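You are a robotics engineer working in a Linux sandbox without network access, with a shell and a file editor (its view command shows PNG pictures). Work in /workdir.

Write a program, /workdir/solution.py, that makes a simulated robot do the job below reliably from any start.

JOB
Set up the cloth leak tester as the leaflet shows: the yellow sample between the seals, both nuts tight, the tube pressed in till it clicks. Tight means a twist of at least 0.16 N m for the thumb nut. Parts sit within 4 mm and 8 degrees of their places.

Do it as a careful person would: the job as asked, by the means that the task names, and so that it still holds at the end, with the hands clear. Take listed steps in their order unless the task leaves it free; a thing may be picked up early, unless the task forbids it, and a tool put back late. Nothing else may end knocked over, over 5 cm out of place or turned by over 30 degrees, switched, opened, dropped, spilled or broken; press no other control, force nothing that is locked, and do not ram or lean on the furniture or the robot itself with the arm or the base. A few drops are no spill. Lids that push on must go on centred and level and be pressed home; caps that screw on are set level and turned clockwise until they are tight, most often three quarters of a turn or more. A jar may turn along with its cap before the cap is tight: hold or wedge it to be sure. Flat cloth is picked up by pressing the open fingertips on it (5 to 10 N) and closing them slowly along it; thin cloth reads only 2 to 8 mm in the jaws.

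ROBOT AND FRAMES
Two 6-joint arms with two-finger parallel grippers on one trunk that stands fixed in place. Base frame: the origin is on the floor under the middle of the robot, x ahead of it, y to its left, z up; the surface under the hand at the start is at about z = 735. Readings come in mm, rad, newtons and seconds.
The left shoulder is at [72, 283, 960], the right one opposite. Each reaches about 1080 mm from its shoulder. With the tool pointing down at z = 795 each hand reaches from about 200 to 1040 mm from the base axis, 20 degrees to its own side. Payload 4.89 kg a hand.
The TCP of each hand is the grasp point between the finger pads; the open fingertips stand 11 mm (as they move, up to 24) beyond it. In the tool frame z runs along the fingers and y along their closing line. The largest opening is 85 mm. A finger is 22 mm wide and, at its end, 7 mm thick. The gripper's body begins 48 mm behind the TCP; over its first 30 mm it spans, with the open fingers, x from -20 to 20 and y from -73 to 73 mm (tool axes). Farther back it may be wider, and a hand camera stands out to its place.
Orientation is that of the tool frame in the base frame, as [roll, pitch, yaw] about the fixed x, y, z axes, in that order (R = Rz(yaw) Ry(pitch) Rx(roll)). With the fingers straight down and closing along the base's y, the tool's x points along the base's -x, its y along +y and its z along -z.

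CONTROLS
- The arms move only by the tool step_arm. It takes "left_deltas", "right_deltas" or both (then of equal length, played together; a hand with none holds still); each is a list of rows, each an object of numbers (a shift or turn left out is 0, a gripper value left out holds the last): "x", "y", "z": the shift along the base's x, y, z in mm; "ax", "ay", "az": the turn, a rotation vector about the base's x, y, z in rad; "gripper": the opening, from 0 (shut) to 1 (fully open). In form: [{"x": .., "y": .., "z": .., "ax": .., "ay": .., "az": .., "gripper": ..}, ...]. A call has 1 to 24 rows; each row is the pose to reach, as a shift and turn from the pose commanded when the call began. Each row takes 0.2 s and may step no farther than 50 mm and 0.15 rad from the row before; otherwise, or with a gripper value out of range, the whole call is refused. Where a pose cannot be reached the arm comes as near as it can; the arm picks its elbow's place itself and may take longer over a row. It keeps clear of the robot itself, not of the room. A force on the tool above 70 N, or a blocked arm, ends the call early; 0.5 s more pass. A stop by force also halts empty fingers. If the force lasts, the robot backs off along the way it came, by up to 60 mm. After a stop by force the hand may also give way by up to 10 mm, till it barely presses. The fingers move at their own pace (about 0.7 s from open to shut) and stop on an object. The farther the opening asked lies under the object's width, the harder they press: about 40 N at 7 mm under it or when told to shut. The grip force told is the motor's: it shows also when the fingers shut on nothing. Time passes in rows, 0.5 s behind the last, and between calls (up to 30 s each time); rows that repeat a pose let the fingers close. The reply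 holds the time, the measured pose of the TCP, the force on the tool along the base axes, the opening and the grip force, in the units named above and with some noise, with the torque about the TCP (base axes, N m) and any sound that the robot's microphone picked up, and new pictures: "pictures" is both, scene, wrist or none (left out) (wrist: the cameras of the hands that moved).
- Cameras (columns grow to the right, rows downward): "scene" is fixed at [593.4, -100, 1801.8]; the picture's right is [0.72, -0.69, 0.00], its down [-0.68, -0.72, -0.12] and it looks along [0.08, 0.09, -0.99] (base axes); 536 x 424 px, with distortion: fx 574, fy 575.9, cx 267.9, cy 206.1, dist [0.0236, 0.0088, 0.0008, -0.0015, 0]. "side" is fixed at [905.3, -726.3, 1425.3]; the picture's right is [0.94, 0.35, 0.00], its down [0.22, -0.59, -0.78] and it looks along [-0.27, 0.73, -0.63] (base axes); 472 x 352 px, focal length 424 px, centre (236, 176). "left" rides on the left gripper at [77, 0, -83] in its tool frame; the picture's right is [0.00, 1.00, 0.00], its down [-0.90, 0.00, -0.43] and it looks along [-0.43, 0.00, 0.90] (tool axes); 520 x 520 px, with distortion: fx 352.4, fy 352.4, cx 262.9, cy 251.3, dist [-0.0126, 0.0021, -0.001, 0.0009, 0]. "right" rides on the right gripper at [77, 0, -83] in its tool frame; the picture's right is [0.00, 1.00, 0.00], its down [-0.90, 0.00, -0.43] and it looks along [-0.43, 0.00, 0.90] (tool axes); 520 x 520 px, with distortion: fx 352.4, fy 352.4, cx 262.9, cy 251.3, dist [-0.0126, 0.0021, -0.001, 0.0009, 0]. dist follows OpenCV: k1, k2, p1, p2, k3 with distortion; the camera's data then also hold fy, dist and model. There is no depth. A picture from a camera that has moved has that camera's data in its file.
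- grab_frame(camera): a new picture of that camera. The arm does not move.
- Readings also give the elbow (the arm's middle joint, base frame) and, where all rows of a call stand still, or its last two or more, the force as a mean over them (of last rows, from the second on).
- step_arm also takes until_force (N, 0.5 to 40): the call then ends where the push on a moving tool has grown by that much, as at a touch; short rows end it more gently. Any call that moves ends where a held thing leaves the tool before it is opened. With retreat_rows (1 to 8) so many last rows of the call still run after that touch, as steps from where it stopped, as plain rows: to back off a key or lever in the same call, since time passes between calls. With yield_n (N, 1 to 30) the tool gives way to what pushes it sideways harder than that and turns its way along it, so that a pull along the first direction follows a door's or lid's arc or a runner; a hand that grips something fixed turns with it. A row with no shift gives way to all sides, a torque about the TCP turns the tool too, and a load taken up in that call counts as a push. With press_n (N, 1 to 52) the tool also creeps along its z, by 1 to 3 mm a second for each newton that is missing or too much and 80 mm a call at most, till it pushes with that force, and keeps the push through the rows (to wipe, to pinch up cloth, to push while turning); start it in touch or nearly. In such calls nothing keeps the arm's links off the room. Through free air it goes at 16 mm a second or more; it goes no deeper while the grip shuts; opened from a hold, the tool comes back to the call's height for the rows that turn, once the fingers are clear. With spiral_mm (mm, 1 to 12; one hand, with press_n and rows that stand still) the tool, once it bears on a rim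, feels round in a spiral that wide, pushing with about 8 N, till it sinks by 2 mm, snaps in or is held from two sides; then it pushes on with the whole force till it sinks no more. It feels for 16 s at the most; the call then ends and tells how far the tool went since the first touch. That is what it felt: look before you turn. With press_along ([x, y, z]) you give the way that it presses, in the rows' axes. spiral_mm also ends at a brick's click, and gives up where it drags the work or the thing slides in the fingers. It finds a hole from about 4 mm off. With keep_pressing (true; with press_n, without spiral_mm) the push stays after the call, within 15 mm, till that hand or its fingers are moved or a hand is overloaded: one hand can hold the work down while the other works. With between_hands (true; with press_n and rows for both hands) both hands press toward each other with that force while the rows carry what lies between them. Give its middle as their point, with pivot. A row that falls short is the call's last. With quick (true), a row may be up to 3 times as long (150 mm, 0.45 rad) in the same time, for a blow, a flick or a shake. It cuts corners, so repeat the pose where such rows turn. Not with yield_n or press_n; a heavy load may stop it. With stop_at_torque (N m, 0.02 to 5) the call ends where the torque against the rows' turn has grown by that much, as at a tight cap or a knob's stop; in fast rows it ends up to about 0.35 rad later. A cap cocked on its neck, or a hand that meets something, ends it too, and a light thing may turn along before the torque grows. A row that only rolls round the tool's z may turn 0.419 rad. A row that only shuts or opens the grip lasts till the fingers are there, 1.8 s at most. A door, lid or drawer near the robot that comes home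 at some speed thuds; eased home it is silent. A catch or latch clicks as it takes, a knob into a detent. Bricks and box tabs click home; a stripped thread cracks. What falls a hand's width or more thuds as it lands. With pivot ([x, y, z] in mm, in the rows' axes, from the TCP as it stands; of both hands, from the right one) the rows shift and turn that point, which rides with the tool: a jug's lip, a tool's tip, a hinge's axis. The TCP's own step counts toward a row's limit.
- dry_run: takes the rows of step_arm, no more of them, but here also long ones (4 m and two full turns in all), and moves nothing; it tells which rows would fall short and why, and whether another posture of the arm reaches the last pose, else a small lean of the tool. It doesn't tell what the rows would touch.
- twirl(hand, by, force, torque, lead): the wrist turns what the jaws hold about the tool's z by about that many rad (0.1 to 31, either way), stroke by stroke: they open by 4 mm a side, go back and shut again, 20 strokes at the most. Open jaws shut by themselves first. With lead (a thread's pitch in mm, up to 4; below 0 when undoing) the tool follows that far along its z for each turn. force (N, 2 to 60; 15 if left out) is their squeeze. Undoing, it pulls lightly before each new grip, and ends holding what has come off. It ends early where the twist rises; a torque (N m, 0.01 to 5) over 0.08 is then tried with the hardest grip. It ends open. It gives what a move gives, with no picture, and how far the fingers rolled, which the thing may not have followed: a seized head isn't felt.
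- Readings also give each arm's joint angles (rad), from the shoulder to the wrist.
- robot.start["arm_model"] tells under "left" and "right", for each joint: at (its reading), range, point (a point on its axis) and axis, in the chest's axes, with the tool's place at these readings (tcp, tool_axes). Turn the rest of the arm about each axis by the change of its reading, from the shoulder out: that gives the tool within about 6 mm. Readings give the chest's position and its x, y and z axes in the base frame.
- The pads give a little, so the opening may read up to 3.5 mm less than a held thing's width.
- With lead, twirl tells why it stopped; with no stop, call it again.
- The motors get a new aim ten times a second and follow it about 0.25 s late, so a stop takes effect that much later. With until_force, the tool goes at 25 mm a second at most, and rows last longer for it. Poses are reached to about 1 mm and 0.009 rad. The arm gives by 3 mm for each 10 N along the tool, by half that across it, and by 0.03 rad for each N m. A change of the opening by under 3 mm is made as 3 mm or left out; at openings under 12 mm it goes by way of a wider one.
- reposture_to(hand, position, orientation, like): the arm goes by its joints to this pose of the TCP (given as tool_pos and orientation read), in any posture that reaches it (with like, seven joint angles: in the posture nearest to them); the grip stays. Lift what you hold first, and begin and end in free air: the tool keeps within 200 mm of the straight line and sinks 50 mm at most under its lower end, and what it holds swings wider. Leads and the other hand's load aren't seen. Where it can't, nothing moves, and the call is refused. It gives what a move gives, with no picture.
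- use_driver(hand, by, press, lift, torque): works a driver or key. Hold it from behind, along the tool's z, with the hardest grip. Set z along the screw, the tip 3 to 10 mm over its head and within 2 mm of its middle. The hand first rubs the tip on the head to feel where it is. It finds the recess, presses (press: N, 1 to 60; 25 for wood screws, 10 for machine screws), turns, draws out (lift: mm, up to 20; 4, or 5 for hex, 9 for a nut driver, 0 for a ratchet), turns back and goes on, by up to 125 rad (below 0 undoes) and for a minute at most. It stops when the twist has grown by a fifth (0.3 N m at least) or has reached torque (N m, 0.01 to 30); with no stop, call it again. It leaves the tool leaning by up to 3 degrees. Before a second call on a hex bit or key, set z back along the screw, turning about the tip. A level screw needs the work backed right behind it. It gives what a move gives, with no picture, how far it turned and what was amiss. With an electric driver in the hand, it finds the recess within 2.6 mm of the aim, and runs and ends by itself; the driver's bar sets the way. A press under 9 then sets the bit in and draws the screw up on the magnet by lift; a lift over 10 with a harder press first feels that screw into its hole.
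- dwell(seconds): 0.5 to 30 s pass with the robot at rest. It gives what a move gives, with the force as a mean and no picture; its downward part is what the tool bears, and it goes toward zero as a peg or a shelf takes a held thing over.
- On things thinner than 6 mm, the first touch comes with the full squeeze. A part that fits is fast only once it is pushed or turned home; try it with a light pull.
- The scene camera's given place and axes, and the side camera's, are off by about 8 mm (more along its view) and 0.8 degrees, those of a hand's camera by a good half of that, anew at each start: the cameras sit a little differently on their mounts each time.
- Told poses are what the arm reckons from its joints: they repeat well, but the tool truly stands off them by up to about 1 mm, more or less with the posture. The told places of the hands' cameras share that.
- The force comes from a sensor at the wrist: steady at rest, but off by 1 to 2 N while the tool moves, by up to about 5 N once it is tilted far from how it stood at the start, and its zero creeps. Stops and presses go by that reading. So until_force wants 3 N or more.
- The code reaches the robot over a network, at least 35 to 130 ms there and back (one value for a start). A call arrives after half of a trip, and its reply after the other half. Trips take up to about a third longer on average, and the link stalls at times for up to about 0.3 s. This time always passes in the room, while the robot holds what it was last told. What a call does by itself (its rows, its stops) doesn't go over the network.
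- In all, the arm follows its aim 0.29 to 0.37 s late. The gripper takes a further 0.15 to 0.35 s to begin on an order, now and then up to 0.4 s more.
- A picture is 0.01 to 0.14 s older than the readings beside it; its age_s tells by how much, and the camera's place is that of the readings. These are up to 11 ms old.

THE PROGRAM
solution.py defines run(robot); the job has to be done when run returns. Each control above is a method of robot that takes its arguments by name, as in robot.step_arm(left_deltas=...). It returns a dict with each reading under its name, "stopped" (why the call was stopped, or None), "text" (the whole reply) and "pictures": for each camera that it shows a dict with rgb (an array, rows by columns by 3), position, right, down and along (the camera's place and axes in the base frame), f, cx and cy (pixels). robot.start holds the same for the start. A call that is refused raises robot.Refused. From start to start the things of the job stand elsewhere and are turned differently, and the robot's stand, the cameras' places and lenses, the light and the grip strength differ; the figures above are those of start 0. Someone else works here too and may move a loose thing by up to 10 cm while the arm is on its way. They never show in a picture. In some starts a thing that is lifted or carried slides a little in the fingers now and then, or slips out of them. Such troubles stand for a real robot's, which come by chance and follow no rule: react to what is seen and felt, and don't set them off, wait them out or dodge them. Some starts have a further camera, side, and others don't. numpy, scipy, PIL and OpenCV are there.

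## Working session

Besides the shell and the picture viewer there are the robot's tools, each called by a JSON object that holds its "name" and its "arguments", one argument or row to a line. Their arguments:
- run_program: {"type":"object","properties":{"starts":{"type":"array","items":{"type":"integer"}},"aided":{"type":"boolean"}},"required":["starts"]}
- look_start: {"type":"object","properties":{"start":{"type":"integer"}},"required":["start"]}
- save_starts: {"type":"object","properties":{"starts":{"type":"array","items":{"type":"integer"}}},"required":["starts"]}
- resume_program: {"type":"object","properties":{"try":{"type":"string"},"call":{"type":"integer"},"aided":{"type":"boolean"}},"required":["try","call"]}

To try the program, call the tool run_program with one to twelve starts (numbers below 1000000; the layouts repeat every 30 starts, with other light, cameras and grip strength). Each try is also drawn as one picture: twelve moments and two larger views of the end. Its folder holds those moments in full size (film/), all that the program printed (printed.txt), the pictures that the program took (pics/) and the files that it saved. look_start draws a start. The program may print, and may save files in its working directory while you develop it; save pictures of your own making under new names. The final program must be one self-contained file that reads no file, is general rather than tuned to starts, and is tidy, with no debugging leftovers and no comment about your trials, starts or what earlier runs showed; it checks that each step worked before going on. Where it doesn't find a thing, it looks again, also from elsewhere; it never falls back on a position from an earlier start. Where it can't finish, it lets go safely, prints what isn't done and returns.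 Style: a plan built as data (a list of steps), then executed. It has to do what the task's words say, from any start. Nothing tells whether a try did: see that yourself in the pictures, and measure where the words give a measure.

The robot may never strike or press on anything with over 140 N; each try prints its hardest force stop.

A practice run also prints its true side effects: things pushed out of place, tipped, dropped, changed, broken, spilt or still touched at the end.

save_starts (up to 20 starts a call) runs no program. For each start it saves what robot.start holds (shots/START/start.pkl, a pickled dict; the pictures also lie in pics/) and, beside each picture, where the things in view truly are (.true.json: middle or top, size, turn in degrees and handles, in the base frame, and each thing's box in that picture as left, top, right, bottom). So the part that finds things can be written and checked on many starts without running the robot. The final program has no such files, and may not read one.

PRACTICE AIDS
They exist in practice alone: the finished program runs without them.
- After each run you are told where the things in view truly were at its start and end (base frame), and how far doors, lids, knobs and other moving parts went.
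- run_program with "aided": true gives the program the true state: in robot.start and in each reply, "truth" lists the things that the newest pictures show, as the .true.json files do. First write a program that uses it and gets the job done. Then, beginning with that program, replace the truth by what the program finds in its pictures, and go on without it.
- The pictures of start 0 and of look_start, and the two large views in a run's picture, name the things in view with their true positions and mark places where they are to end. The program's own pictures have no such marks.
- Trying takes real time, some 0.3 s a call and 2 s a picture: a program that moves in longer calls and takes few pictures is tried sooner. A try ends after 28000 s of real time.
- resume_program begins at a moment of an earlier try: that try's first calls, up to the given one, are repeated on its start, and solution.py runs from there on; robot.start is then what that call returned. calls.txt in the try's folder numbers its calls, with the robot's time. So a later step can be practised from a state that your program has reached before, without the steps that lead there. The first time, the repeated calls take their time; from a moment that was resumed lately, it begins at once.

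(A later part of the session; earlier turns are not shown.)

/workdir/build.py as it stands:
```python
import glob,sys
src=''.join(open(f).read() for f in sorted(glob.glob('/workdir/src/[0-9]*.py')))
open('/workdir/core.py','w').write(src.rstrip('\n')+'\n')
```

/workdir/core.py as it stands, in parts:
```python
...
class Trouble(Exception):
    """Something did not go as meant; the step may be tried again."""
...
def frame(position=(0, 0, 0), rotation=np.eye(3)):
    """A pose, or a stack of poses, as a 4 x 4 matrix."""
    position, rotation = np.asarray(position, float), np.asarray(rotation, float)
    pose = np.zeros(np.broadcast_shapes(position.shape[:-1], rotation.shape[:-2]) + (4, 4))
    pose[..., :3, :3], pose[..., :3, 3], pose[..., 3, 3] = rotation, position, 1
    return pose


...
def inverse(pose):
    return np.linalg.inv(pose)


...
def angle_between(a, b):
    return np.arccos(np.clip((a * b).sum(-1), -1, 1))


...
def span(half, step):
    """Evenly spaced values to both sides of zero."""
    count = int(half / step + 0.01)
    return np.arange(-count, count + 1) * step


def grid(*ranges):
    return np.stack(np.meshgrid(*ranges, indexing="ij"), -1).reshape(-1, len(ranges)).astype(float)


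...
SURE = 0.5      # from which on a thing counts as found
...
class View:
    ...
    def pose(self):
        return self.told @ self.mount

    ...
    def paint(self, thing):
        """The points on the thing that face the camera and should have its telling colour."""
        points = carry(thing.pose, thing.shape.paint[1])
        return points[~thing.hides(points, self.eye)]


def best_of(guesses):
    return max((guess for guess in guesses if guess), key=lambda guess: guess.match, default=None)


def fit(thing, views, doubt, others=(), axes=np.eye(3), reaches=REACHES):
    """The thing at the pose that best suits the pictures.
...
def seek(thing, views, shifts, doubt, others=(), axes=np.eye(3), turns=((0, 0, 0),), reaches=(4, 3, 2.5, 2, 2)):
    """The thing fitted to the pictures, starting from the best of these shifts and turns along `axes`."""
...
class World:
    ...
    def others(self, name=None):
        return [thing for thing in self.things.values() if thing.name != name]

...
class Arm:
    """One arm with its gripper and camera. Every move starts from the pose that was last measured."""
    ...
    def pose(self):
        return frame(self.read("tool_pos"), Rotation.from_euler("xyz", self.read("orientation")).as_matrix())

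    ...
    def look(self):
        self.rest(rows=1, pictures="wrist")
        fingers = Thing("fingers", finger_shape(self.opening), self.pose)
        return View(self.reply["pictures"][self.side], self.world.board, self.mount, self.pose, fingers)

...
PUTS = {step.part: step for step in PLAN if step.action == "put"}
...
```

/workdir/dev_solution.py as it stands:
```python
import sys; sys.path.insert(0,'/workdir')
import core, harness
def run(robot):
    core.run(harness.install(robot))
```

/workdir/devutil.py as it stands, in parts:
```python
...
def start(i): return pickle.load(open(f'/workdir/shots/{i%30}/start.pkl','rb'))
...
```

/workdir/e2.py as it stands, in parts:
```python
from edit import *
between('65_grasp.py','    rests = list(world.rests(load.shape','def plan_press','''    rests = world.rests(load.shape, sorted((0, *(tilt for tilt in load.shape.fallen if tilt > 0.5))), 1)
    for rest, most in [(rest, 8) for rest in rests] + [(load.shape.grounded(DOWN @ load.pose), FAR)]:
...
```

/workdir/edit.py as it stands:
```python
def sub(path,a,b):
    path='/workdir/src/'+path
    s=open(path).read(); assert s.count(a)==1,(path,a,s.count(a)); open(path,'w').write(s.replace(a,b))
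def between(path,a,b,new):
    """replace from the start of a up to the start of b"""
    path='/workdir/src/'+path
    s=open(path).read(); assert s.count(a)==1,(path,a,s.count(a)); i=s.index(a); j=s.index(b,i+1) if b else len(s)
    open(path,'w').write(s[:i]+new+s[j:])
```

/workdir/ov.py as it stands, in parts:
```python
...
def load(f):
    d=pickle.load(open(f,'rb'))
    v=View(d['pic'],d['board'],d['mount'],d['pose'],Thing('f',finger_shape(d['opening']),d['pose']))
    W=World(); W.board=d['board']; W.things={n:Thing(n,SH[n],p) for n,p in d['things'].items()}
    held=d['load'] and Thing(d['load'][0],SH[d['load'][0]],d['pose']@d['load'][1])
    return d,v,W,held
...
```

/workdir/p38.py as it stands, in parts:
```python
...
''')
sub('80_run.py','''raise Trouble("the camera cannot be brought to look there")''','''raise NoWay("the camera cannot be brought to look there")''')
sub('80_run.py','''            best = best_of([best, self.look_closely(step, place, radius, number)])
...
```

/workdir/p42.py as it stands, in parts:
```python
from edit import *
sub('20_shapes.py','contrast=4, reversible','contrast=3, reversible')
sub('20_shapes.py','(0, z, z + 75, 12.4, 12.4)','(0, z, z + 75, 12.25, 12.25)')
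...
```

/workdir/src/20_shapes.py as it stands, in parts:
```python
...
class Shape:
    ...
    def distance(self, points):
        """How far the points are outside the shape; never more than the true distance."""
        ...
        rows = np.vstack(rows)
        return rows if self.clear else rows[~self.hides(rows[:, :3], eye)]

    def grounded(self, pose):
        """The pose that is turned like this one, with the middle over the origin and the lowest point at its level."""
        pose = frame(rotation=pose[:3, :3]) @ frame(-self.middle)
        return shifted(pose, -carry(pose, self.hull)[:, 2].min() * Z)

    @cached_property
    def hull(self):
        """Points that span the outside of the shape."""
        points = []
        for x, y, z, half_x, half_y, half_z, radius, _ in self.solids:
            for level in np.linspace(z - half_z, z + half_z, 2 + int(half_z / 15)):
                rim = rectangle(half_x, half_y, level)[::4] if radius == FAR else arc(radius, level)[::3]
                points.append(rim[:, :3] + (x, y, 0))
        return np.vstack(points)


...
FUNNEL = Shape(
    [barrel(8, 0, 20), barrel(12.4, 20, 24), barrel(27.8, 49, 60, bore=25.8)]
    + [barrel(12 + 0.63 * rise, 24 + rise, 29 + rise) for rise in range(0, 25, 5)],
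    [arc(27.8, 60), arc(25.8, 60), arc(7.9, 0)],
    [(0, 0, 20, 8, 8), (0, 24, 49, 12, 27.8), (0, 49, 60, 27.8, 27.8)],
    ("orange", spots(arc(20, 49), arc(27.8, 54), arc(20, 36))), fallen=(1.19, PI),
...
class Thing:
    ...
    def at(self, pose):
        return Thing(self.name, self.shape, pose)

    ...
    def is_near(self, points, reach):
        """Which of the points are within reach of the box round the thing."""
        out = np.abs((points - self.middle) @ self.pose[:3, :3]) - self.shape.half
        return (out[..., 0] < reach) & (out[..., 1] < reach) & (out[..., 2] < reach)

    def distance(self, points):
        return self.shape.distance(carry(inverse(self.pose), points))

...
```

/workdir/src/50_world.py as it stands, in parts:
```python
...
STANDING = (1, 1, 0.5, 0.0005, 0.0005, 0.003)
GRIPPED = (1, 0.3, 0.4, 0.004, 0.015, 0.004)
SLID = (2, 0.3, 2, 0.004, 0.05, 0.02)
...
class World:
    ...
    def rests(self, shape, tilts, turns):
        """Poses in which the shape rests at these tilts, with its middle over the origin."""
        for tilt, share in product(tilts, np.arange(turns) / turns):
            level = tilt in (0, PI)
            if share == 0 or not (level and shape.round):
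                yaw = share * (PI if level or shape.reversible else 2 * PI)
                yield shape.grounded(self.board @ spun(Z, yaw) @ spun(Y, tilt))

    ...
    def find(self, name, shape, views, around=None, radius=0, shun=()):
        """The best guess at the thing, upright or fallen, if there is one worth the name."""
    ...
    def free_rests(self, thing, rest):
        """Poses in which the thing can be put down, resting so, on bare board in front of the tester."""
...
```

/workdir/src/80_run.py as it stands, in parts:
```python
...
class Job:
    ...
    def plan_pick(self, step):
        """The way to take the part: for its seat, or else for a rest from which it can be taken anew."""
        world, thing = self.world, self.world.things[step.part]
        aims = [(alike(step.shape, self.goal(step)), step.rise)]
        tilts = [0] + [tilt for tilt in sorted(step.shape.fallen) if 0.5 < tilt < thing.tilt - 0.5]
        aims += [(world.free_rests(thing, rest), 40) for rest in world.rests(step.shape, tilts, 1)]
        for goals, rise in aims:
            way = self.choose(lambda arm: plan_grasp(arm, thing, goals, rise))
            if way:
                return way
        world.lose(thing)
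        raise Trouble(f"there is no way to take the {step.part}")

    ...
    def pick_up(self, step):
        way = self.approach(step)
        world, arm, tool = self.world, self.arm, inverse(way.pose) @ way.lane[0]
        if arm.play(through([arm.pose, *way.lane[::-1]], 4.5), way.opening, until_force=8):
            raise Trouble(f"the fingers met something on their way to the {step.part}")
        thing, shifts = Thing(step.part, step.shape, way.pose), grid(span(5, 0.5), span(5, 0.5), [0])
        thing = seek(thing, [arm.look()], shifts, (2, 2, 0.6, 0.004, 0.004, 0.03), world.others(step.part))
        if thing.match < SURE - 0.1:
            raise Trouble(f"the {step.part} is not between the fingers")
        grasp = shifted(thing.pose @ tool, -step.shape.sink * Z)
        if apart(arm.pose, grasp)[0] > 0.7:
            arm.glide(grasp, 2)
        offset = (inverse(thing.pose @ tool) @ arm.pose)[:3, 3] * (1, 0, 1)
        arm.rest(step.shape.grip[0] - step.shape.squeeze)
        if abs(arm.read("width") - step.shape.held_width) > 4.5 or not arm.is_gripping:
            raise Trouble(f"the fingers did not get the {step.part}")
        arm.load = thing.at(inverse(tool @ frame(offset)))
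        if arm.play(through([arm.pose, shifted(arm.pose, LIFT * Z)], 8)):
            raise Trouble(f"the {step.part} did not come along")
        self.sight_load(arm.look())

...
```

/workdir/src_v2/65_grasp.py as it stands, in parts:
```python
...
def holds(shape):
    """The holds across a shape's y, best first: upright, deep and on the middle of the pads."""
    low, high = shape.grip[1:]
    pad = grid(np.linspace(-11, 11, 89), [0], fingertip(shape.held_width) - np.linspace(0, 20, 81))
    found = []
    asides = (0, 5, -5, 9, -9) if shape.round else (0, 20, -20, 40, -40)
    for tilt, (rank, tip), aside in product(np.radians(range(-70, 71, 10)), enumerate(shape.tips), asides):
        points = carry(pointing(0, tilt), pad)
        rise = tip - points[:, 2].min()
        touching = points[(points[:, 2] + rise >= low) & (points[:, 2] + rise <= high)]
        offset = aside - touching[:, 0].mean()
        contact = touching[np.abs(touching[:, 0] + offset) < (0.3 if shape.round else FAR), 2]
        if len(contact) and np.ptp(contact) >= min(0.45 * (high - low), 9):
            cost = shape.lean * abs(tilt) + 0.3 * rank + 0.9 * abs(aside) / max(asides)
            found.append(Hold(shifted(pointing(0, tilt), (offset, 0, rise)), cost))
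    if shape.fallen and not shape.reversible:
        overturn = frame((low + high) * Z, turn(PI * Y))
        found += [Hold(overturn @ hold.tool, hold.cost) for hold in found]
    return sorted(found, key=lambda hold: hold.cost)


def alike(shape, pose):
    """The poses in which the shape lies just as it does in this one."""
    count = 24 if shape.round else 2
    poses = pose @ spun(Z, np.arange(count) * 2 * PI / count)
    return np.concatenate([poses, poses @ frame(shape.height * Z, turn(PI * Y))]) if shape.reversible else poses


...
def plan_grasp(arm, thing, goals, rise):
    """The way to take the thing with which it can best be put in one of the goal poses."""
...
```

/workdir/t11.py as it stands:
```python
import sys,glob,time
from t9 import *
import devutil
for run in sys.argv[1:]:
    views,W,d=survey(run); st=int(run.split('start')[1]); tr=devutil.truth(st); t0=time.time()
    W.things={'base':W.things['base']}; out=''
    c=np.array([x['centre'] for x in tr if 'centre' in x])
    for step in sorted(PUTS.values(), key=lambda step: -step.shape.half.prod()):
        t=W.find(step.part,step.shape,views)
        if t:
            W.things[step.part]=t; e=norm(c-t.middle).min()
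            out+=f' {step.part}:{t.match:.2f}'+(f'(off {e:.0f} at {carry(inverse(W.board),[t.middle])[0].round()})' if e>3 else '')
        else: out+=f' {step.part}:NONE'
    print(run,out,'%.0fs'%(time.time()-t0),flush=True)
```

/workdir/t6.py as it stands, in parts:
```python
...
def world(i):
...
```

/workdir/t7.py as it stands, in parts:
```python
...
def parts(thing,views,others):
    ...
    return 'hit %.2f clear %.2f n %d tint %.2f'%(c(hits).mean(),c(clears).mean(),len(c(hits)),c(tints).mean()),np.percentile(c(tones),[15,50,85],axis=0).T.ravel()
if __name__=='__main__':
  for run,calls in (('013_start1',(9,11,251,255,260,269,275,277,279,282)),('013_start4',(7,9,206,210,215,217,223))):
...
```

```bash
cd /workdir && cat > p43.py <<'EOF'
from edit import *
between('50_world.py','        return furniture.distance(under[None])[0] < -5 and all(','    def exposure','''        twins = [other for other in obstacles if other.shape is thing.shape]
        return (furniture.distance(under[None])[0] < -5
                and not any(twin.is_near(thing.middle, thing.shape.half.min() / 2) for twin in twins)
                and all(other.distance(points).min() > -overlap for other in obstacles))

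''')
EOF
python3 p43.py; python3 build.py; export OMP_NUM_THREADS=1; timeout 560 python3 t11.py 020_start132 020_start121 020_start145 020_start100 017_start66 017_start72 017_start77 017_start85 015_start51 015_start55
```

```text
020_start132  well plate:0.82 clamp plate:0.86 funnel:0.76 cup:0.87 tube:0.60 sleeve 1:0.92 sleeve 2:0.81 hoop:0.64 nut 1:0.85 nut 2:0.81 seal 1:0.79 seal 2:0.77 43s
020_start121  well plate:0.83 clamp plate:0.86 funnel:0.77 cup:0.79 tube:0.72 sleeve 1:0.84 sleeve 2:0.76 hoop:0.82 nut 1:0.89 nut 2:0.82 seal 1:0.75 seal 2:0.72 41s
020_start145  well plate:0.75 clamp plate:0.80 funnel:0.67 cup:0.80 tube:0.55 sleeve 1:0.86 sleeve 2:0.71 hoop:0.40 nut 1:0.79 nut 2:0.77 seal 1:0.74 seal 2:0.72 69s
020_start100  well plate:0.84 clamp plate:0.83 funnel:0.78 cup:0.88 tube:0.65 sleeve 1:0.93 sleeve 2:0.87 hoop:0.81 nut 1:0.83 nut 2:0.80 seal 1:0.78 seal 2:0.76 38s
017_start66  well plate:0.85 clamp plate:0.90 funnel:0.80 cup:0.86 tube:0.63 sleeve 1:0.90 sleeve 2:0.90 hoop:0.82 nut 1:0.83 nut 2:0.82 seal 1:0.78 seal 2:0.76 33s
017_start72  well plate:0.73(off 3 at [-229.   -1.   23.]) clamp plate:0.76(off 4 at [231.  -1.  20.]) funnel:0.70(off 3 at [310.  78.  30.]) cup:0.82 tube:0.61(off 3 at [170. 109.  75.]) sleeve 1:0.76(off 3 at [-188. -116.   28.]) sleeve 2:0.71(off 3 at [-289. -142.   28.]) hoop:0.38(off 3 at [-329.  105.   13.]) nut 1:0.80 nut 2:0.79(off 3 at [ 240. -110.    7.]) seal 1:0.73 seal 2:0.71 51s
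017_start77  well plate:0.80 clamp plate:0.86 funnel:0.72 cup:0.83 tube:0.57 sleeve 1:0.88 sleeve 2:0.86 hoop:0.74 nut 1:0.87 nut 2:0.81 seal 1:0.78 seal 2:0.75 64s
017_start85  well plate:0.83 clamp plate:0.84 funnel:0.74 cup:0.88 tube:0.64 sleeve 1:0.88 sleeve 2:0.82 hoop:0.81 nut 1:0.88 nut 2:0.80 seal 1:0.80 seal 2:0.74 31s
015_start51  well plate:0.77 clamp plate:0.88 funnel:0.70 cup:0.81 tube:0.68 sleeve 1:0.86 sleeve 2:0.77 hoop:0.52 nut 1:0.85 nut 2:0.81 seal 1:0.78 seal 2:0.77 47s
015_start55  well plate:0.84 clamp plate:0.87 funnel:0.79 cup:0.88 tube:0.66 sleeve 1:0.93 sleeve 2:0.81 hoop:0.73 nut 1:0.87 nut 2:0.84 seal 1:0.77 seal 2:0.77 33s
```

```bash
cd /workdir && for r in runs/020*; do tail -1 $r/log.txt | cut -c1-40; done; rm -rf src_v3; cp -r src src_v3; cp dev_solution.py solution.py
```

```text
306 t1048 w1681 15r  g85 d [-441.2 -157.
82 t457 w682 14r  g85 d [-165.7   99.1  
366 t1307 w2161 17r  g85 d [-510.8 -153.
467 t1673 w2553 21r  g85 d [-443.9 -361.
```

{"name": "run_program", "arguments": {
  "starts": [121,153,158,161,168,171]
}}

```text
start 121: the program ran to its end; ended at 438 s after 119 calls; force stops 0; side effects: none; picture: runs/021_start121/film.png
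truly, at the start (base frame, mm): drip cup middle [574.0, -559.0, 769.0], turned -138.0 degrees; leg sleeve middle [651.0, -210.0, 744.0], turned 94.0 degrees; leg sleeve middle [500.0, -346.0, 773.0], turned 26.0 degrees; well plate middle [445.0, -320.0, 769.0], turned -90.0 degrees; seal ring middle [550.0, -390.0, 757.0], turned -90.0 degrees; seal ring middle [550.0, -305.0, 757.0], turned -90.0 degrees; cloth sample hoop middle [550.0, -220.0, 758.0], turned -90.0 degrees; clamp plate middle [445.0, -780.0, 766.0], turned -90.0 degrees; funnel middle [533.0, -896.0, 776.0], turned 103.0 degrees; thumb nut middle [335.0, -720.0, 753.0], turned -90.0 degrees; thumb nut middle [320.0, -791.0, 753.0], turned 46.0 degrees; sight tube middle [555.0, -720.0, 821.0], turned -90.0 degrees
truly, at the end (base frame, mm): drip cup middle [465.0, -551.0, 785.0], turned -108.0 degrees; leg sleeve middle [651.0, -210.0, 744.0], turned 94.0 degrees; leg sleeve middle [465.0, -493.0, 789.0], turned 26.0 degrees; well plate middle [445.0, -320.0, 769.0], turned -90.0 degrees; seal ring middle [550.0, -390.0, 757.0], turned -90.0 degrees; seal ring middle [550.0, -305.0, 757.0], turned -90.0 degrees; cloth sample hoop middle [550.0, -220.0, 758.0], turned -90.0 degrees; clamp plate middle [445.0, -780.0, 766.0], turned -90.0 degrees; funnel middle [533.0, -896.0, 776.0], turned 103.0 degrees; thumb nut middle [335.0, -720.0, 753.0], turned -90.0 degrees; thumb nut middle [320.0, -791.0, 753.0], turned 45.0 degrees; sight tube middle [555.0, -720.0, 821.0], turned -90.0 degrees
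t201 Trouble: the sleeve 2 is not between the fingers
t227 Trouble: the sleeve 2 is not between the fingers
t253 Trouble: the sleeve 2 is not between the fingers
t278 Trouble: the sleeve 2 is not between the fingers
t303 Trouble: the sleeve 2 is not between the fingers
t328 Trouble: the sleeve 2 is not between the fingers
t353 Trouble: the sleeve 2 is not between the fingers
t378 Trouble: the sleeve 2 is not between the fingers
t402 Trouble: the sleeve 2 is not between the fingers
t428 Trouble: the sleeve 2 is not between the fingers
t434 Not done: put the sleeve 2, put the well plate, put the seal 1, put the hoop, put the seal 2, put the clamp plate, put the nut 1, tighten the nut 1, put the nut 2, tighten the nut 2, tighten the nut 1, put the tube, press the tube, put the funnel

start 153: the program ran to its end; ended at 1254 s after 373 calls; force stops 0; side effects: none; picture: runs/021_start153/film.png
truly, at the start (base frame, mm): drip cup middle [712.0, -70.0, 769.0], turned -52.0 degrees; leg sleeve middle [581.0, 101.0, 773.0], turned -7.0 degrees; leg sleeve middle [518.0, 64.0, 773.0], turned -116.0 degrees; well plate middle [647.0, 124.0, 769.0], turned -45.0 degrees; seal ring middle [771.0, 148.0, 757.0], turned -45.0 degrees; seal ring middle [711.0, 209.0, 757.0], turned -45.0 degrees; cloth sample hoop middle [651.0, 269.0, 758.0], turned -45.0 degrees; clamp plate middle [972.0, -202.0, 766.0], turned -45.0 degrees; funnel middle [923.0, -352.0, 776.0], turned -52.0 degrees; thumb nut middle [834.0, -238.0, 753.0], turned 87.0 degrees; thumb nut middle [902.0, -286.0, 753.0], turned -45.0 degrees; sight tube middle [1008.0, -81.0, 821.0], turned -45.0 degrees; tester base middle [824.0, -25.0, 807.0], turned -45.0 degrees; tester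 leaflet middle [1017.0, 146.0, 868.0], turned -45.0 degrees; grey work board middle [810.0, -39.0, 753.0], turned -45.0 degrees
truly, at the end (base frame, mm): drip cup middle [823.0, -25.0, 785.0], turned -80.0 degrees; leg sleeve middle [864.0, -66.0, 789.0], turned -13.0 degrees; leg sleeve middle [783.0, 16.0, 789.0], turned -160.0 degrees; well plate middle [824.0, -25.0, 832.0], turned -45.0 degrees; seal ring middle [823.0, -25.0, 843.0], turned -135.0 degrees; seal ring middle [824.0, -26.0, 828.0], turned -134.0 degrees; cloth sample hoop middle [824.0, -25.0, 835.0], turned -135.0 degrees; clamp plate middle [824.0, -24.0, 858.0], turned -45.0 degrees; funnel middle [824.0, -24.0, 1013.0], turned 8.0 degrees; thumb nut middle [782.0, 16.0, 862.0], turned -39.0 degrees; thumb nut middle [864.0, -66.0, 862.0], turned 110.0 degrees; sight tube middle [824.0, -24.0, 930.0], turned -59.0 degrees
t213 Trouble: the sleeve 2 slipped out of the fingers
t815 Trouble: the nut 1 did not come tight

start 158: the program ran to its end; ended at 1114 s after 314 calls; force stops 0; side effects: none; picture: runs/021_start158/film.png
truly, at the start (base frame, mm): drip cup middle [311.0, -255.0, 764.0], turned -8.0 degrees; leg sleeve middle [436.0, -333.0, 773.0], turned 12.0 degrees; leg sleeve middle [357.0, -114.0, 773.0], turned 109.0 degrees; well plate middle [495.0, -270.0, 769.0], turned -90.0 degrees; seal ring middle [600.0, -340.0, 757.0], turned -90.0 degrees; seal ring middle [600.0, -255.0, 757.0], turned -90.0 degrees; cloth sample hoop middle [600.0, -170.0, 758.0], turned -90.0 degrees; clamp plate middle [495.0, -730.0, 766.0], turned -90.0 degrees; funnel middle [606.0, -859.0, 776.0], turned -13.0 degrees; thumb nut middle [385.0, -670.0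, 753.0], turned -90.0 degrees; thumb nut middle [390.0, -730.0, 753.0], turned -23.0 degrees; sight tube middle [605.0, -670.0, 821.0], turned -90.0 degrees; tester base middle [515.0, -500.0, 807.0], turned -90.0 degrees; grey work board middle [495.0, -500.0, 753.0], turned -90.0 degrees; tester leaflet middle [775.0, -493.0, 868.0], turned -89.0 degrees
truly, at the end (base frame, mm): drip cup middle [515.0, -500.0, 785.0], turned -114.0 degrees; leg sleeve middle [515.0, -441.0, 789.0], turned -19.0 degrees; leg sleeve middle [516.0, -558.0, 789.0], turned 96.0 degrees; well plate middle [515.0, -500.0, 832.0], turned -90.0 degrees; seal ring middle [515.0, -501.0, 828.0], turned -180.0 degrees; seal ring middle [515.0, -500.0, 843.0], turned 180.0 degrees; cloth sample hoop middle [515.0, -501.0, 835.0], turned -165.0 degrees; clamp plate middle [516.0, -500.0, 858.0], turned -90.0 degrees; funnel middle [516.0, -500.0, 1013.0], turned 31.0 degrees; thumb nut middle [515.0, -442.0, 862.0], turned 167.0 degrees; thumb nut middle [515.0, -558.0, 862.0], turned -170.0 degrees; sight tube middle [516.0, -500.0, 930.0], turned -90.0 degrees
t1041 Trouble: the funnel slipped out of the fingers

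start 161: the program ran to its end; ended at 1237 s after 359 calls; force stops 0; side effects: none; picture: runs/021_start161/film.png
truly, at the start (base frame, mm): drip cup middle [320.0, -536.0, 769.0], turned -14.0 degrees; leg sleeve middle [266.0, -202.0, 762.0], turned 14.0 degrees; leg sleeve middle [354.0, -452.0, 773.0], turned -24.0 degrees; well plate middle [445.0, -320.0, 769.0], turned -90.0 degrees; seal ring middle [550.0, -390.0, 757.0], turned -90.0 degrees; seal ring middle [550.0, -305.0, 757.0], turned -90.0 degrees; cloth sample hoop middle [550.0, -220.0, 758.0], turned -90.0 degrees; clamp plate middle [445.0, -780.0, 766.0], turned -90.0 degrees; funnel middle [478.0, -907.0, 776.0], turned -32.0 degrees; thumb nut middle [321.0, -729.0, 753.0], turned 45.0 degrees; thumb nut middle [335.0, -790.0, 753.0], turned -90.0 degrees; sight tube middle [555.0, -720.0, 821.0], turned -90.0 degrees
truly, at the end (base frame, mm): drip cup middle [465.0, -550.0, 785.0], turned 32.0 degrees; leg sleeve middle [465.0, -492.0, 789.0], turned -13.0 degrees; well plate middle [465.0, -549.0, 832.0], turned -90.0 degrees; seal ring middle [465.0, -549.0, 828.0], turned -63.0 degrees; seal ring middle [464.0, -548.0, 843.0], turned -58.0 degrees; cloth sample hoop middle [465.0, -549.0, 835.0], turned -179.0 degrees; clamp plate middle [465.0, -551.0, 858.0], turned -90.0 degrees; funnel middle [466.0, -550.0, 1013.0], turned 28.0 degrees; thumb nut middle [465.0, -608.0, 862.0], turned -108.0 degrees; thumb nut middle [465.0, -492.0, 862.0], turned 153.0 degrees; sight tube middle [465.0, -551.0, 930.0], turned -60.0 degrees
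t293 Trouble: the seal 1 slipped out of the fingers
t333 Trouble: the seal 1 slipped out of the fingers
t458 Trouble: the seal 2 slipped out of the fingers
t562 Trouble: the seal 2 does not sit where it should

start 168: the program ran to its end; ended at 1272 s after 357 calls; force stops 0; side effects: none; picture: runs/021_start168/film.png
truly, at the start (base frame, mm): drip cup middle [431.0, -21.0, 769.0], turned -143.0 degrees; leg sleeve middle [595.0, 243.0, 744.0], turned 55.0 degrees; leg sleeve middle [676.0, -174.0, 773.0], turned -86.0 degrees; well plate middle [647.0, -18.0, 769.0], turned -45.0 degrees; seal ring middle [771.0, 7.0, 757.0], turned -45.0 degrees; seal ring middle [711.0, 67.0, 757.0], turned -45.0 degrees; cloth sample hoop middle [651.0, 127.0, 758.0], turned -45.0 degrees; clamp plate middle [972.0, -343.0, 766.0], turned -45.0 degrees; funnel middle [1119.0, -330.0, 776.0], turned 127.0 degrees; thumb nut middle [837.0, -368.0, 753.0], turned -132.0 degrees; thumb nut middle [902.0, -428.0, 753.0], turned -45.0 degrees; sight tube middle [1008.0, -223.0, 821.0], turned -45.0 degrees; grey work board middle [810.0, -180.0, 753.0], turned -45.0 degrees; tester base middle [824.0, -166.0, 807.0], turned -45.0 degrees
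truly, at the end (base frame, mm): drip cup middle [823.0, -166.0, 785.0], turned -112.0 degrees; leg sleeve middle [865.0, -207.0, 789.0], turned -8.0 degrees; leg sleeve middle [782.0, -125.0, 789.0], turned -55.0 degrees; well plate middle [824.0, -166.0, 832.0], turned -45.0 degrees; seal ring middle [824.0, -166.0, 843.0], turned -135.0 degrees; seal ring middle [823.0, -165.0, 828.0], turned -75.0 degrees; cloth sample hoop middle [824.0, -166.0, 835.0], turned -150.0 degrees; clamp plate middle [824.0, -167.0, 858.0], turned -45.0 degrees; funnel middle [1040.0, -331.0, 764.0], turned 102.0 degrees; thumb nut middle [783.0, -125.0, 862.0], turned 81.0 degrees; thumb nut middle [864.0, -207.0, 862.0], turned 153.0 degrees; sight tube middle [824.0, -167.0, 930.0], turned -75.0 degrees
truly, parts that move: door turns from 0 (shut) to 100 (open) degrees: 0 at the start, 0 to 0 on the way, 0 at the end
t1008 Trouble: the funnel is not between the fingers
t1016 Trouble: there is no way to take the funnel
t1044 Trouble: there is no way to take the funnel
t1074 Trouble: there is no way to take the funnel
t1104 Trouble: there is no way to take the funnel
t1134 Trouble: there is no way to take the funnel
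t1164 Trouble: there is no way to take the funnel
t1193 Trouble: there is no way to take the funnel
t1224 Trouble: there is no way to take the funnel
t1255 Trouble: there is no way to take the funnel
t1267 Not done: put the funnel

start 171: the program ran to its end; ended at 993 s after 283 calls; force stops 0; side effects: none; picture: runs/021_start171/film.png
truly, at the start (base frame, mm): drip cup middle [252.0, 134.0, 769.0], turned 110.0 degrees; leg sleeve middle [277.0, 257.0, 773.0], turned -156.0 degrees; leg sleeve middle [357.0, 31.0, 773.0], turned 123.0 degrees; well plate middle [395.0, 130.0, 769.0], turned -90.0 degrees; seal ring middle [500.0, 60.0, 757.0], turned -90.0 degrees; seal ring middle [500.0, 145.0, 757.0], turned -90.0 degrees; cloth sample hoop middle [500.0, 230.0, 758.0], turned -90.0 degrees; clamp plate middle [395.0, -330.0, 766.0], turned -90.0 degrees; funnel middle [542.0, -400.0, 776.0], turned 63.0 degrees; thumb nut middle [285.0, -270.0, 753.0], turned -90.0 degrees; thumb nut middle [285.0, -340.0, 753.0], turned -90.0 degrees; sight tube middle [505.0, -270.0, 821.0], turned -90.0 degrees; tester leaflet middle [670.0, -100.0, 868.0], turned -90.0 degrees; tester base middle [415.0, -100.0, 807.0], turned -90.0 degrees; grey work board middle [395.0, -100.0, 753.0], turned -90.0 degrees
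truly, at the end (base frame, mm): drip cup middle [415.0, -100.0, 785.0], turned 49.0 degrees; leg sleeve middle [415.0, -158.0, 789.0], turned 128.0 degrees; leg sleeve middle [415.0, -43.0, 789.0], turned 111.0 degrees; well plate middle [414.0, -100.0, 832.0], turned -90.0 degrees; seal ring middle [414.0, -100.0, 828.0], turned -121.0 degrees; seal ring middle [415.0, -101.0, 843.0], turned -180.0 degrees; cloth sample hoop middle [415.0, -100.0, 835.0], turned -165.0 degrees; clamp plate middle [415.0, -100.0, 858.0], turned -90.0 degrees; funnel middle [415.0, -101.0, 1013.0], turned 123.0 degrees; thumb nut middle [415.0, -42.0, 862.0], turned 167.0 degrees; thumb nut middle [415.0, -158.0, 862.0], turned 170.0 degrees; sight tube middle [415.0, -100.0, 930.0], turned -45.0 degrees; tester base middle [415.0, -100.0, 807.0], turned -90.0 degrees
```

```bash
cd /workdir; cp core.py solution.py; export OMP_NUM_THREADS=1; grep -n -m1 -B9 "not between" runs/021_start121/log.txt | sed -E 's/F \[[^]]*\]//; s/ +/ /g' | cut -c1-140; grep -n -m1 -B14 -A20 "not between" runs/021_start168/log.txt | sed -E 's/F \[[^]]*\]//; s/ +/ /g' | cut -c1-140
```

```text
89-===== carry_out put sleeve 2
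90- pick right cost 3.6 hand tilt 40 hold tilt 50
91-59 t188 w350 22r g85 d [ 117.8 277.3 -103. ] err [ 0.6 -0. 0.1] z 842.7 w 84.9 0.0 
92-60 t189 w351 1r {'pictures': 'wrist'} d [0. 0. 0.] err [-0.2 0. -0.2] z 842.5 w 84.9 0.1 
93- follow sleeve 2 0.83 [-340.4 205.1 -1.8] tilt 90
94- pick right cost 3.6 hand tilt 40 hold tilt 50
95-61 t200 w363 23r {'until_force': 8} g33 d [ 38.4 3.5 -78.4] err [ 0.2 -0.2 -0.3] z 763.8 w 32.9 0.0 
96-62 t201 w364 1r {'pictures': 'wrist'} d [0. 0. 0.] err [0. 0. 0.] z 763.8 w 32.9 0.0 
97- fit[pick_up] sleeve 2 0.34 tool d [0.47 0.11 0.22] deg [0. 0. 0.1]
98:!!! Trouble: the sleeve 2 is not between the fingers
478-274 t997 w1390 1r {'pictures': 'wrist'} d [0. 0. 0.] err [0. 0. 0.] z 1052.2 w 85.3 0.0 
479- fit[sight_host] base 0.58 tool d [ 0.42 -0.25 0.17] deg [ 0. 0. -0.]
480- fit[sight_host] clamp plate 0.85 tool d [ 0.18 -0.07 -0.24] deg [-0. -0. 0.]
481- fit[sight_seated] tube 0.85 tool d [ 0.04 -0.15 0.1 ] deg [0. 0. 0.]
482- seated tube 0.85 [0.9 0.2]
483-===== carry_out put funnel
484- pick right cost 2.6 hand tilt 40 hold tilt 40
485-275 t1000 w1392 12r g85 d [ 245.2 -163.1 -162.3] err [ 0.3 -0.1 0.1] z 890.0 w 85.3 0.1 
486-276 t1001 w1393 1r {'pictures': 'wrist'} d [0. 0. 0.] err [0. 0.1 0.1] z 890.1 w 85.3 0.1 
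487- follow funnel 0.75 [324.2 113.3 30.5] tilt 0
488- pick right cost 2.6 hand tilt 40 hold tilt 40
489-277 t1007 w1399 23r {'until_force': 8} g70 d [ 38. -0.2 -78.1] err [-0.5 -0.3 -0.3] z 811.7 w 70.3 0.1 
490-278 t1008 w1400 1r {'pictures': 'wrist'} d [0. 0. 0.] err [0. 0. 0.2] z 811.9 w 70.3 0.1 
491- fit[pick_up] funnel 0.03 tool d [ 0.24 0.16 -0.1 ] deg [ 0. -0. -0.]
492:!!! Trouble: the funnel is not between the fingers
493- -- recover
494-279 t1010 w1401 3r g82 d [0. 0. 0.] err [0. 0. 0.] z 811.9 w 82.3 0.2 
495-280 t1013 w1402 12r d [ 0. 0. 83.3] err [ 0.4 0. -0.4] z 894.8 w 82.3 0.0 
496-===== carry_out put funnel
497- pick right cost 2.6 hand tilt 40 hold tilt 40
498-281 t1015 w1404 4r g85 d [-38.7 0.5 -5. ] err [0.1 0.2 0.8] z 890.6 w 85.3 0.0 
499-282 t1016 w1405 1r {'pictures': 'wrist'} d [0. 0. 0.] err [ 0.1 0.1 -0.7] z 889.9 w 85.3 0.0 
500- follow funnel 0.74 [270. 57.5 18.8] tilt 67
501-!!! Trouble: there is no way to take the funnel
502- -- recover
503-283 t1022 w1412 3r g85 d [0. 0. 0.] err [0. 0. 0.] z 889.9 w 85.3 0.1 
504-284 t1026 w1414 16r d [ 0. 0. 125.] err [-0.1 -0.1 0.5] z 1015.4 w 85.3 0.0 
505-===== carry_out put funnel
506- -- locate put funnel
507- -- look_closely put funnel
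508-285 t1029 w1416 10r g85 d [-88.2 -52.2 -35.6] err [-0.5 -0.3 -0.4] z 979.4 w 85.3 0.0 
509-286 t1030 w1417 1r {'pictures': 'wrist'} d [0. 0. 0.] err [0.1 0.2 0. ] z 979.4 w 85.3 0.0 
510-287 t1034 w1419 19r g85 d [ 7.9 81.5 6. ] err [0.7 0.1 0. ] z 985.4 w 85.3 0.0 
511-288 t1035 w1420 1r {'pictures': 'wrist'} d [0. 0. 0.] err [-0.3 -0.5 0.1] z 985.5 w 85.3 0.0 
512-289 t1039 w1422 16r g85 d [-11.3 31.7 10.1] err [-0.4 1. 0.5] z 996.1 w 85.3 0.1 
```

```bash
cd /workdir && export OMP_NUM_THREADS=1; python3 ov.py 1 3 runs/021_start121/v06{0,2}.pkl runs/021_start168/v2{76,78,86,88}.pkl; python3 - <<'EOF'
from t7 import *
d,v,W,_=load('runs/021_start121/v062.pkl'); t=W.things['sleeve 2']
r=seek(t,[v],grid(span(5, 0.5), span(5, 0.5), [0]),(2, 2, 0.6, 0.004, 0.004, 0.03),W.others('sleeve 2')); print(r.match,parts(r,[v],W.others('sleeve 2')),r.middle-t.middle)
r=fit(t,[v],(2, 2, 0.6, 0.004, 0.004, 0.03),W.others('sleeve 2')); print(r.match,parts(r,[v],W.others('sleeve 2')),r.middle-t.middle)
EOF
```

```text
0.3222903171107319 ('hit 0.80 clear 0.86 n 70 tint 0.00', array([0.01, 0.05, 0.12, 0.01, 0.09, 0.15, 0.06, 0.16, 0.41])) [-2.84 -0.11 -0.16]
0.33831205682064797 ('hit 0.84 clear 0.89 n 71 tint 0.00', array([0.01, 0.05, 0.11, 0.01, 0.09, 0.16, 0.07, 0.16, 0.38])) [-0.38  0.09 -0.46]
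```

View /workdir/v/a.png

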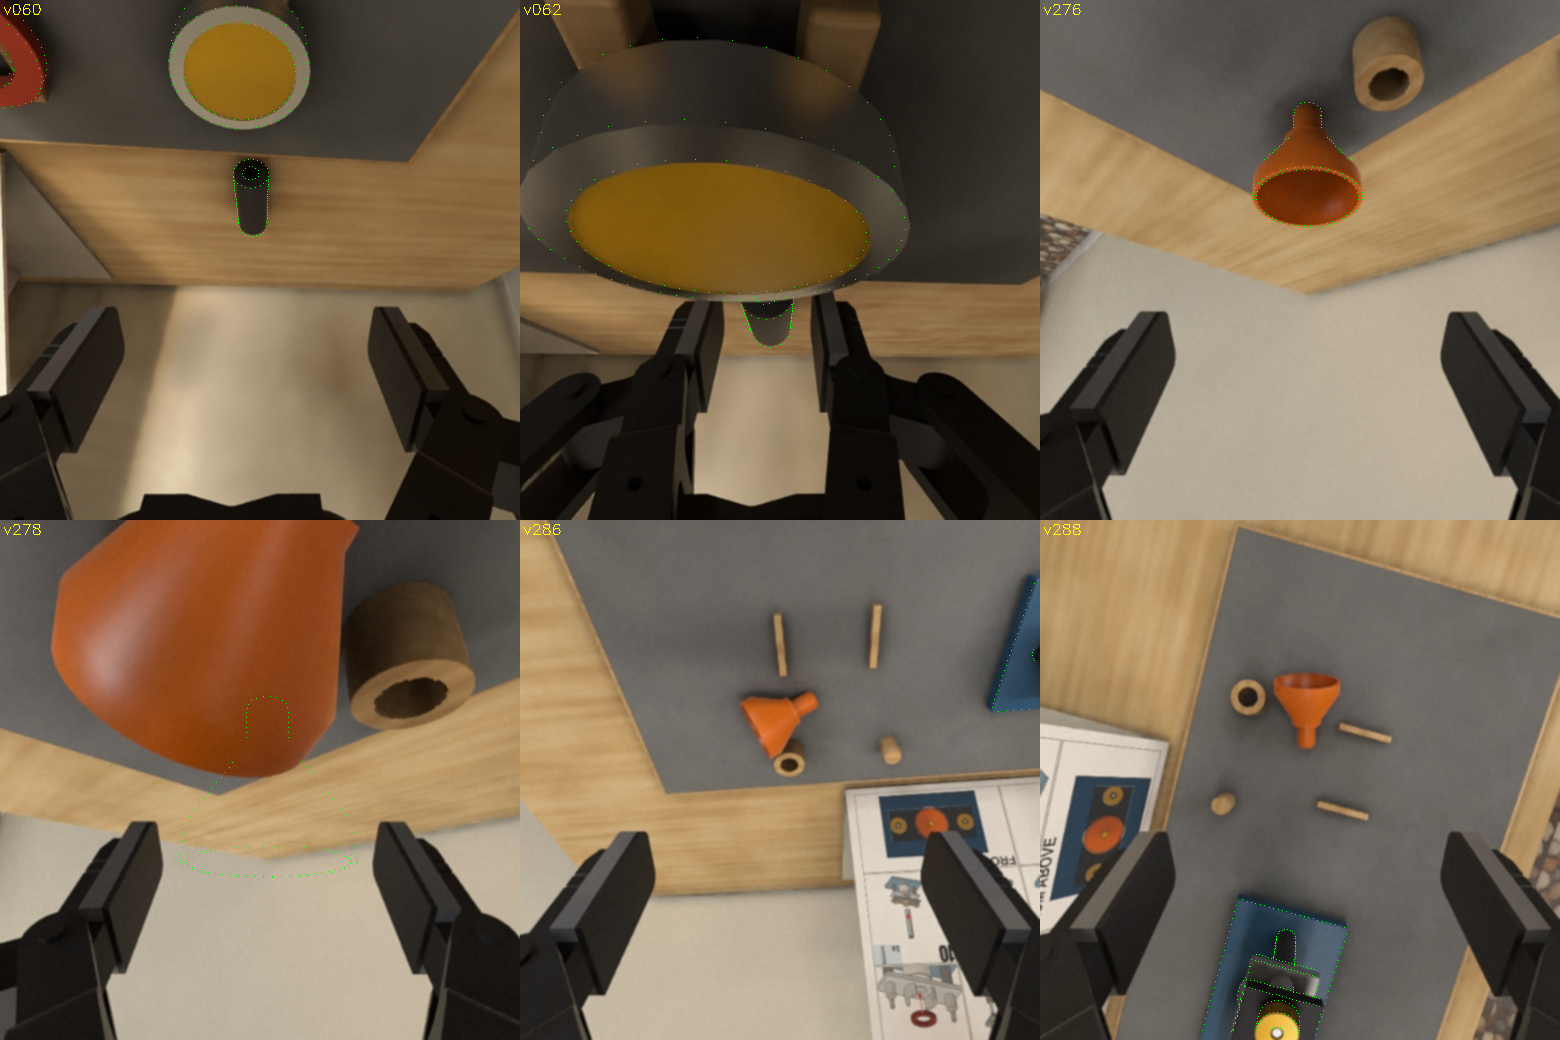

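```bash
cd /workdir && cat > p44.py <<'EOF'
from edit import *
sub('20_shapes.py','''    @cached_property
    def hull(self):''','''    @cached_property
    def plain(self):
        """The shape without its colour, which cannot be judged in the shade of the hand."""
        return replace(self, paint=("any", self.paint[1]))

    @cached_property
    def hull(self):''')
between('80_run.py','        thing, shifts = Thing(step.part, step.shape, way.pose), grid','        if thing.match < SURE - 0.1:\n            raise Trouble(f"the {step.part} is not between','''        thing, views, others = Thing(step.part, step.shape.plain, way.pose), [arm.look()], world.others(step.part)
        thing = best_of([seek(thing, views, grid(span(half, 0.5), span(half, 0.5), [0]), FLANKED, others)
                         for half in (0, 5)])
''')
sub('80_run.py','arm.load = thing.at(inverse(tool @ frame(offset)))','arm.load = Thing(step.part, step.shape, inverse(tool @ frame(offset)))')
sub('50_world.py','GRIPPED = ','FLANKED = (2, 2, 0.6, 0.004, 0.004, 0.03)\nGRIPPED = ')
sub('65_grasp.py','range(-70, 71, 10)','range(-90, 91, 10)')
sub('80_run.py','if 0.5 < tilt < thing.tilt - 0.5]','if 0.5 < tilt < thing.tilt + 0.3]')
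EOF
python3 p44.py; python3 build.py; export OMP_NUM_THREADS=1; cat > t39.py <<'EOF'
from t7 import *
import devutil,time
def arms(W,start):
    class R: pass
    r=R(); r.start=devutil.start(start)
    return [Arm(r,s,W) for s in ('right','left')]
if __name__=='__main__':
    L=[load(f'runs/021_start168/v{c}.pkl') for c in (286,288,291)]
    d,_,W,_=L[0]; t=W.find('funnel',FUNNEL,[x[1] for x in L],d['lost']['funnel'],100); W.things['funnel']=t; print(t.match,t.middle,t.tilt)
    step=PUTS['funnel']; seat=W.things['tube'].pose@frame(step.seat)
    for a in arms(W,168):
        aims=[(alike(FUNNEL,seat),40)]+[(W.free_rests(t,r),40) for r in W.rests(FUNNEL,(0,1.19),1)]
        for g,r in aims:
            t0=time.time(); w=plan_grasp(a,t,g,r)
            print(a.side,w and (round(w.cost,1),np.degrees(angle_between(w.lane[0][:3,2],-Z)).round(),np.degrees(angle_between(w.lane[0][:3,2],-w.pose[:3,2])).round()),'%.0fs'%(time.time()-t0))
EOF
python3 t39.py
```

```text
0.814116309390359 [1040.82 -330.95  762.71] 1.180446147417972
right None 2s
right None 2s
right (np.float64(2.7), np.float64(27.0), np.float64(90.0)) 1s
left None 0s
left None 0s
left None 0s
```

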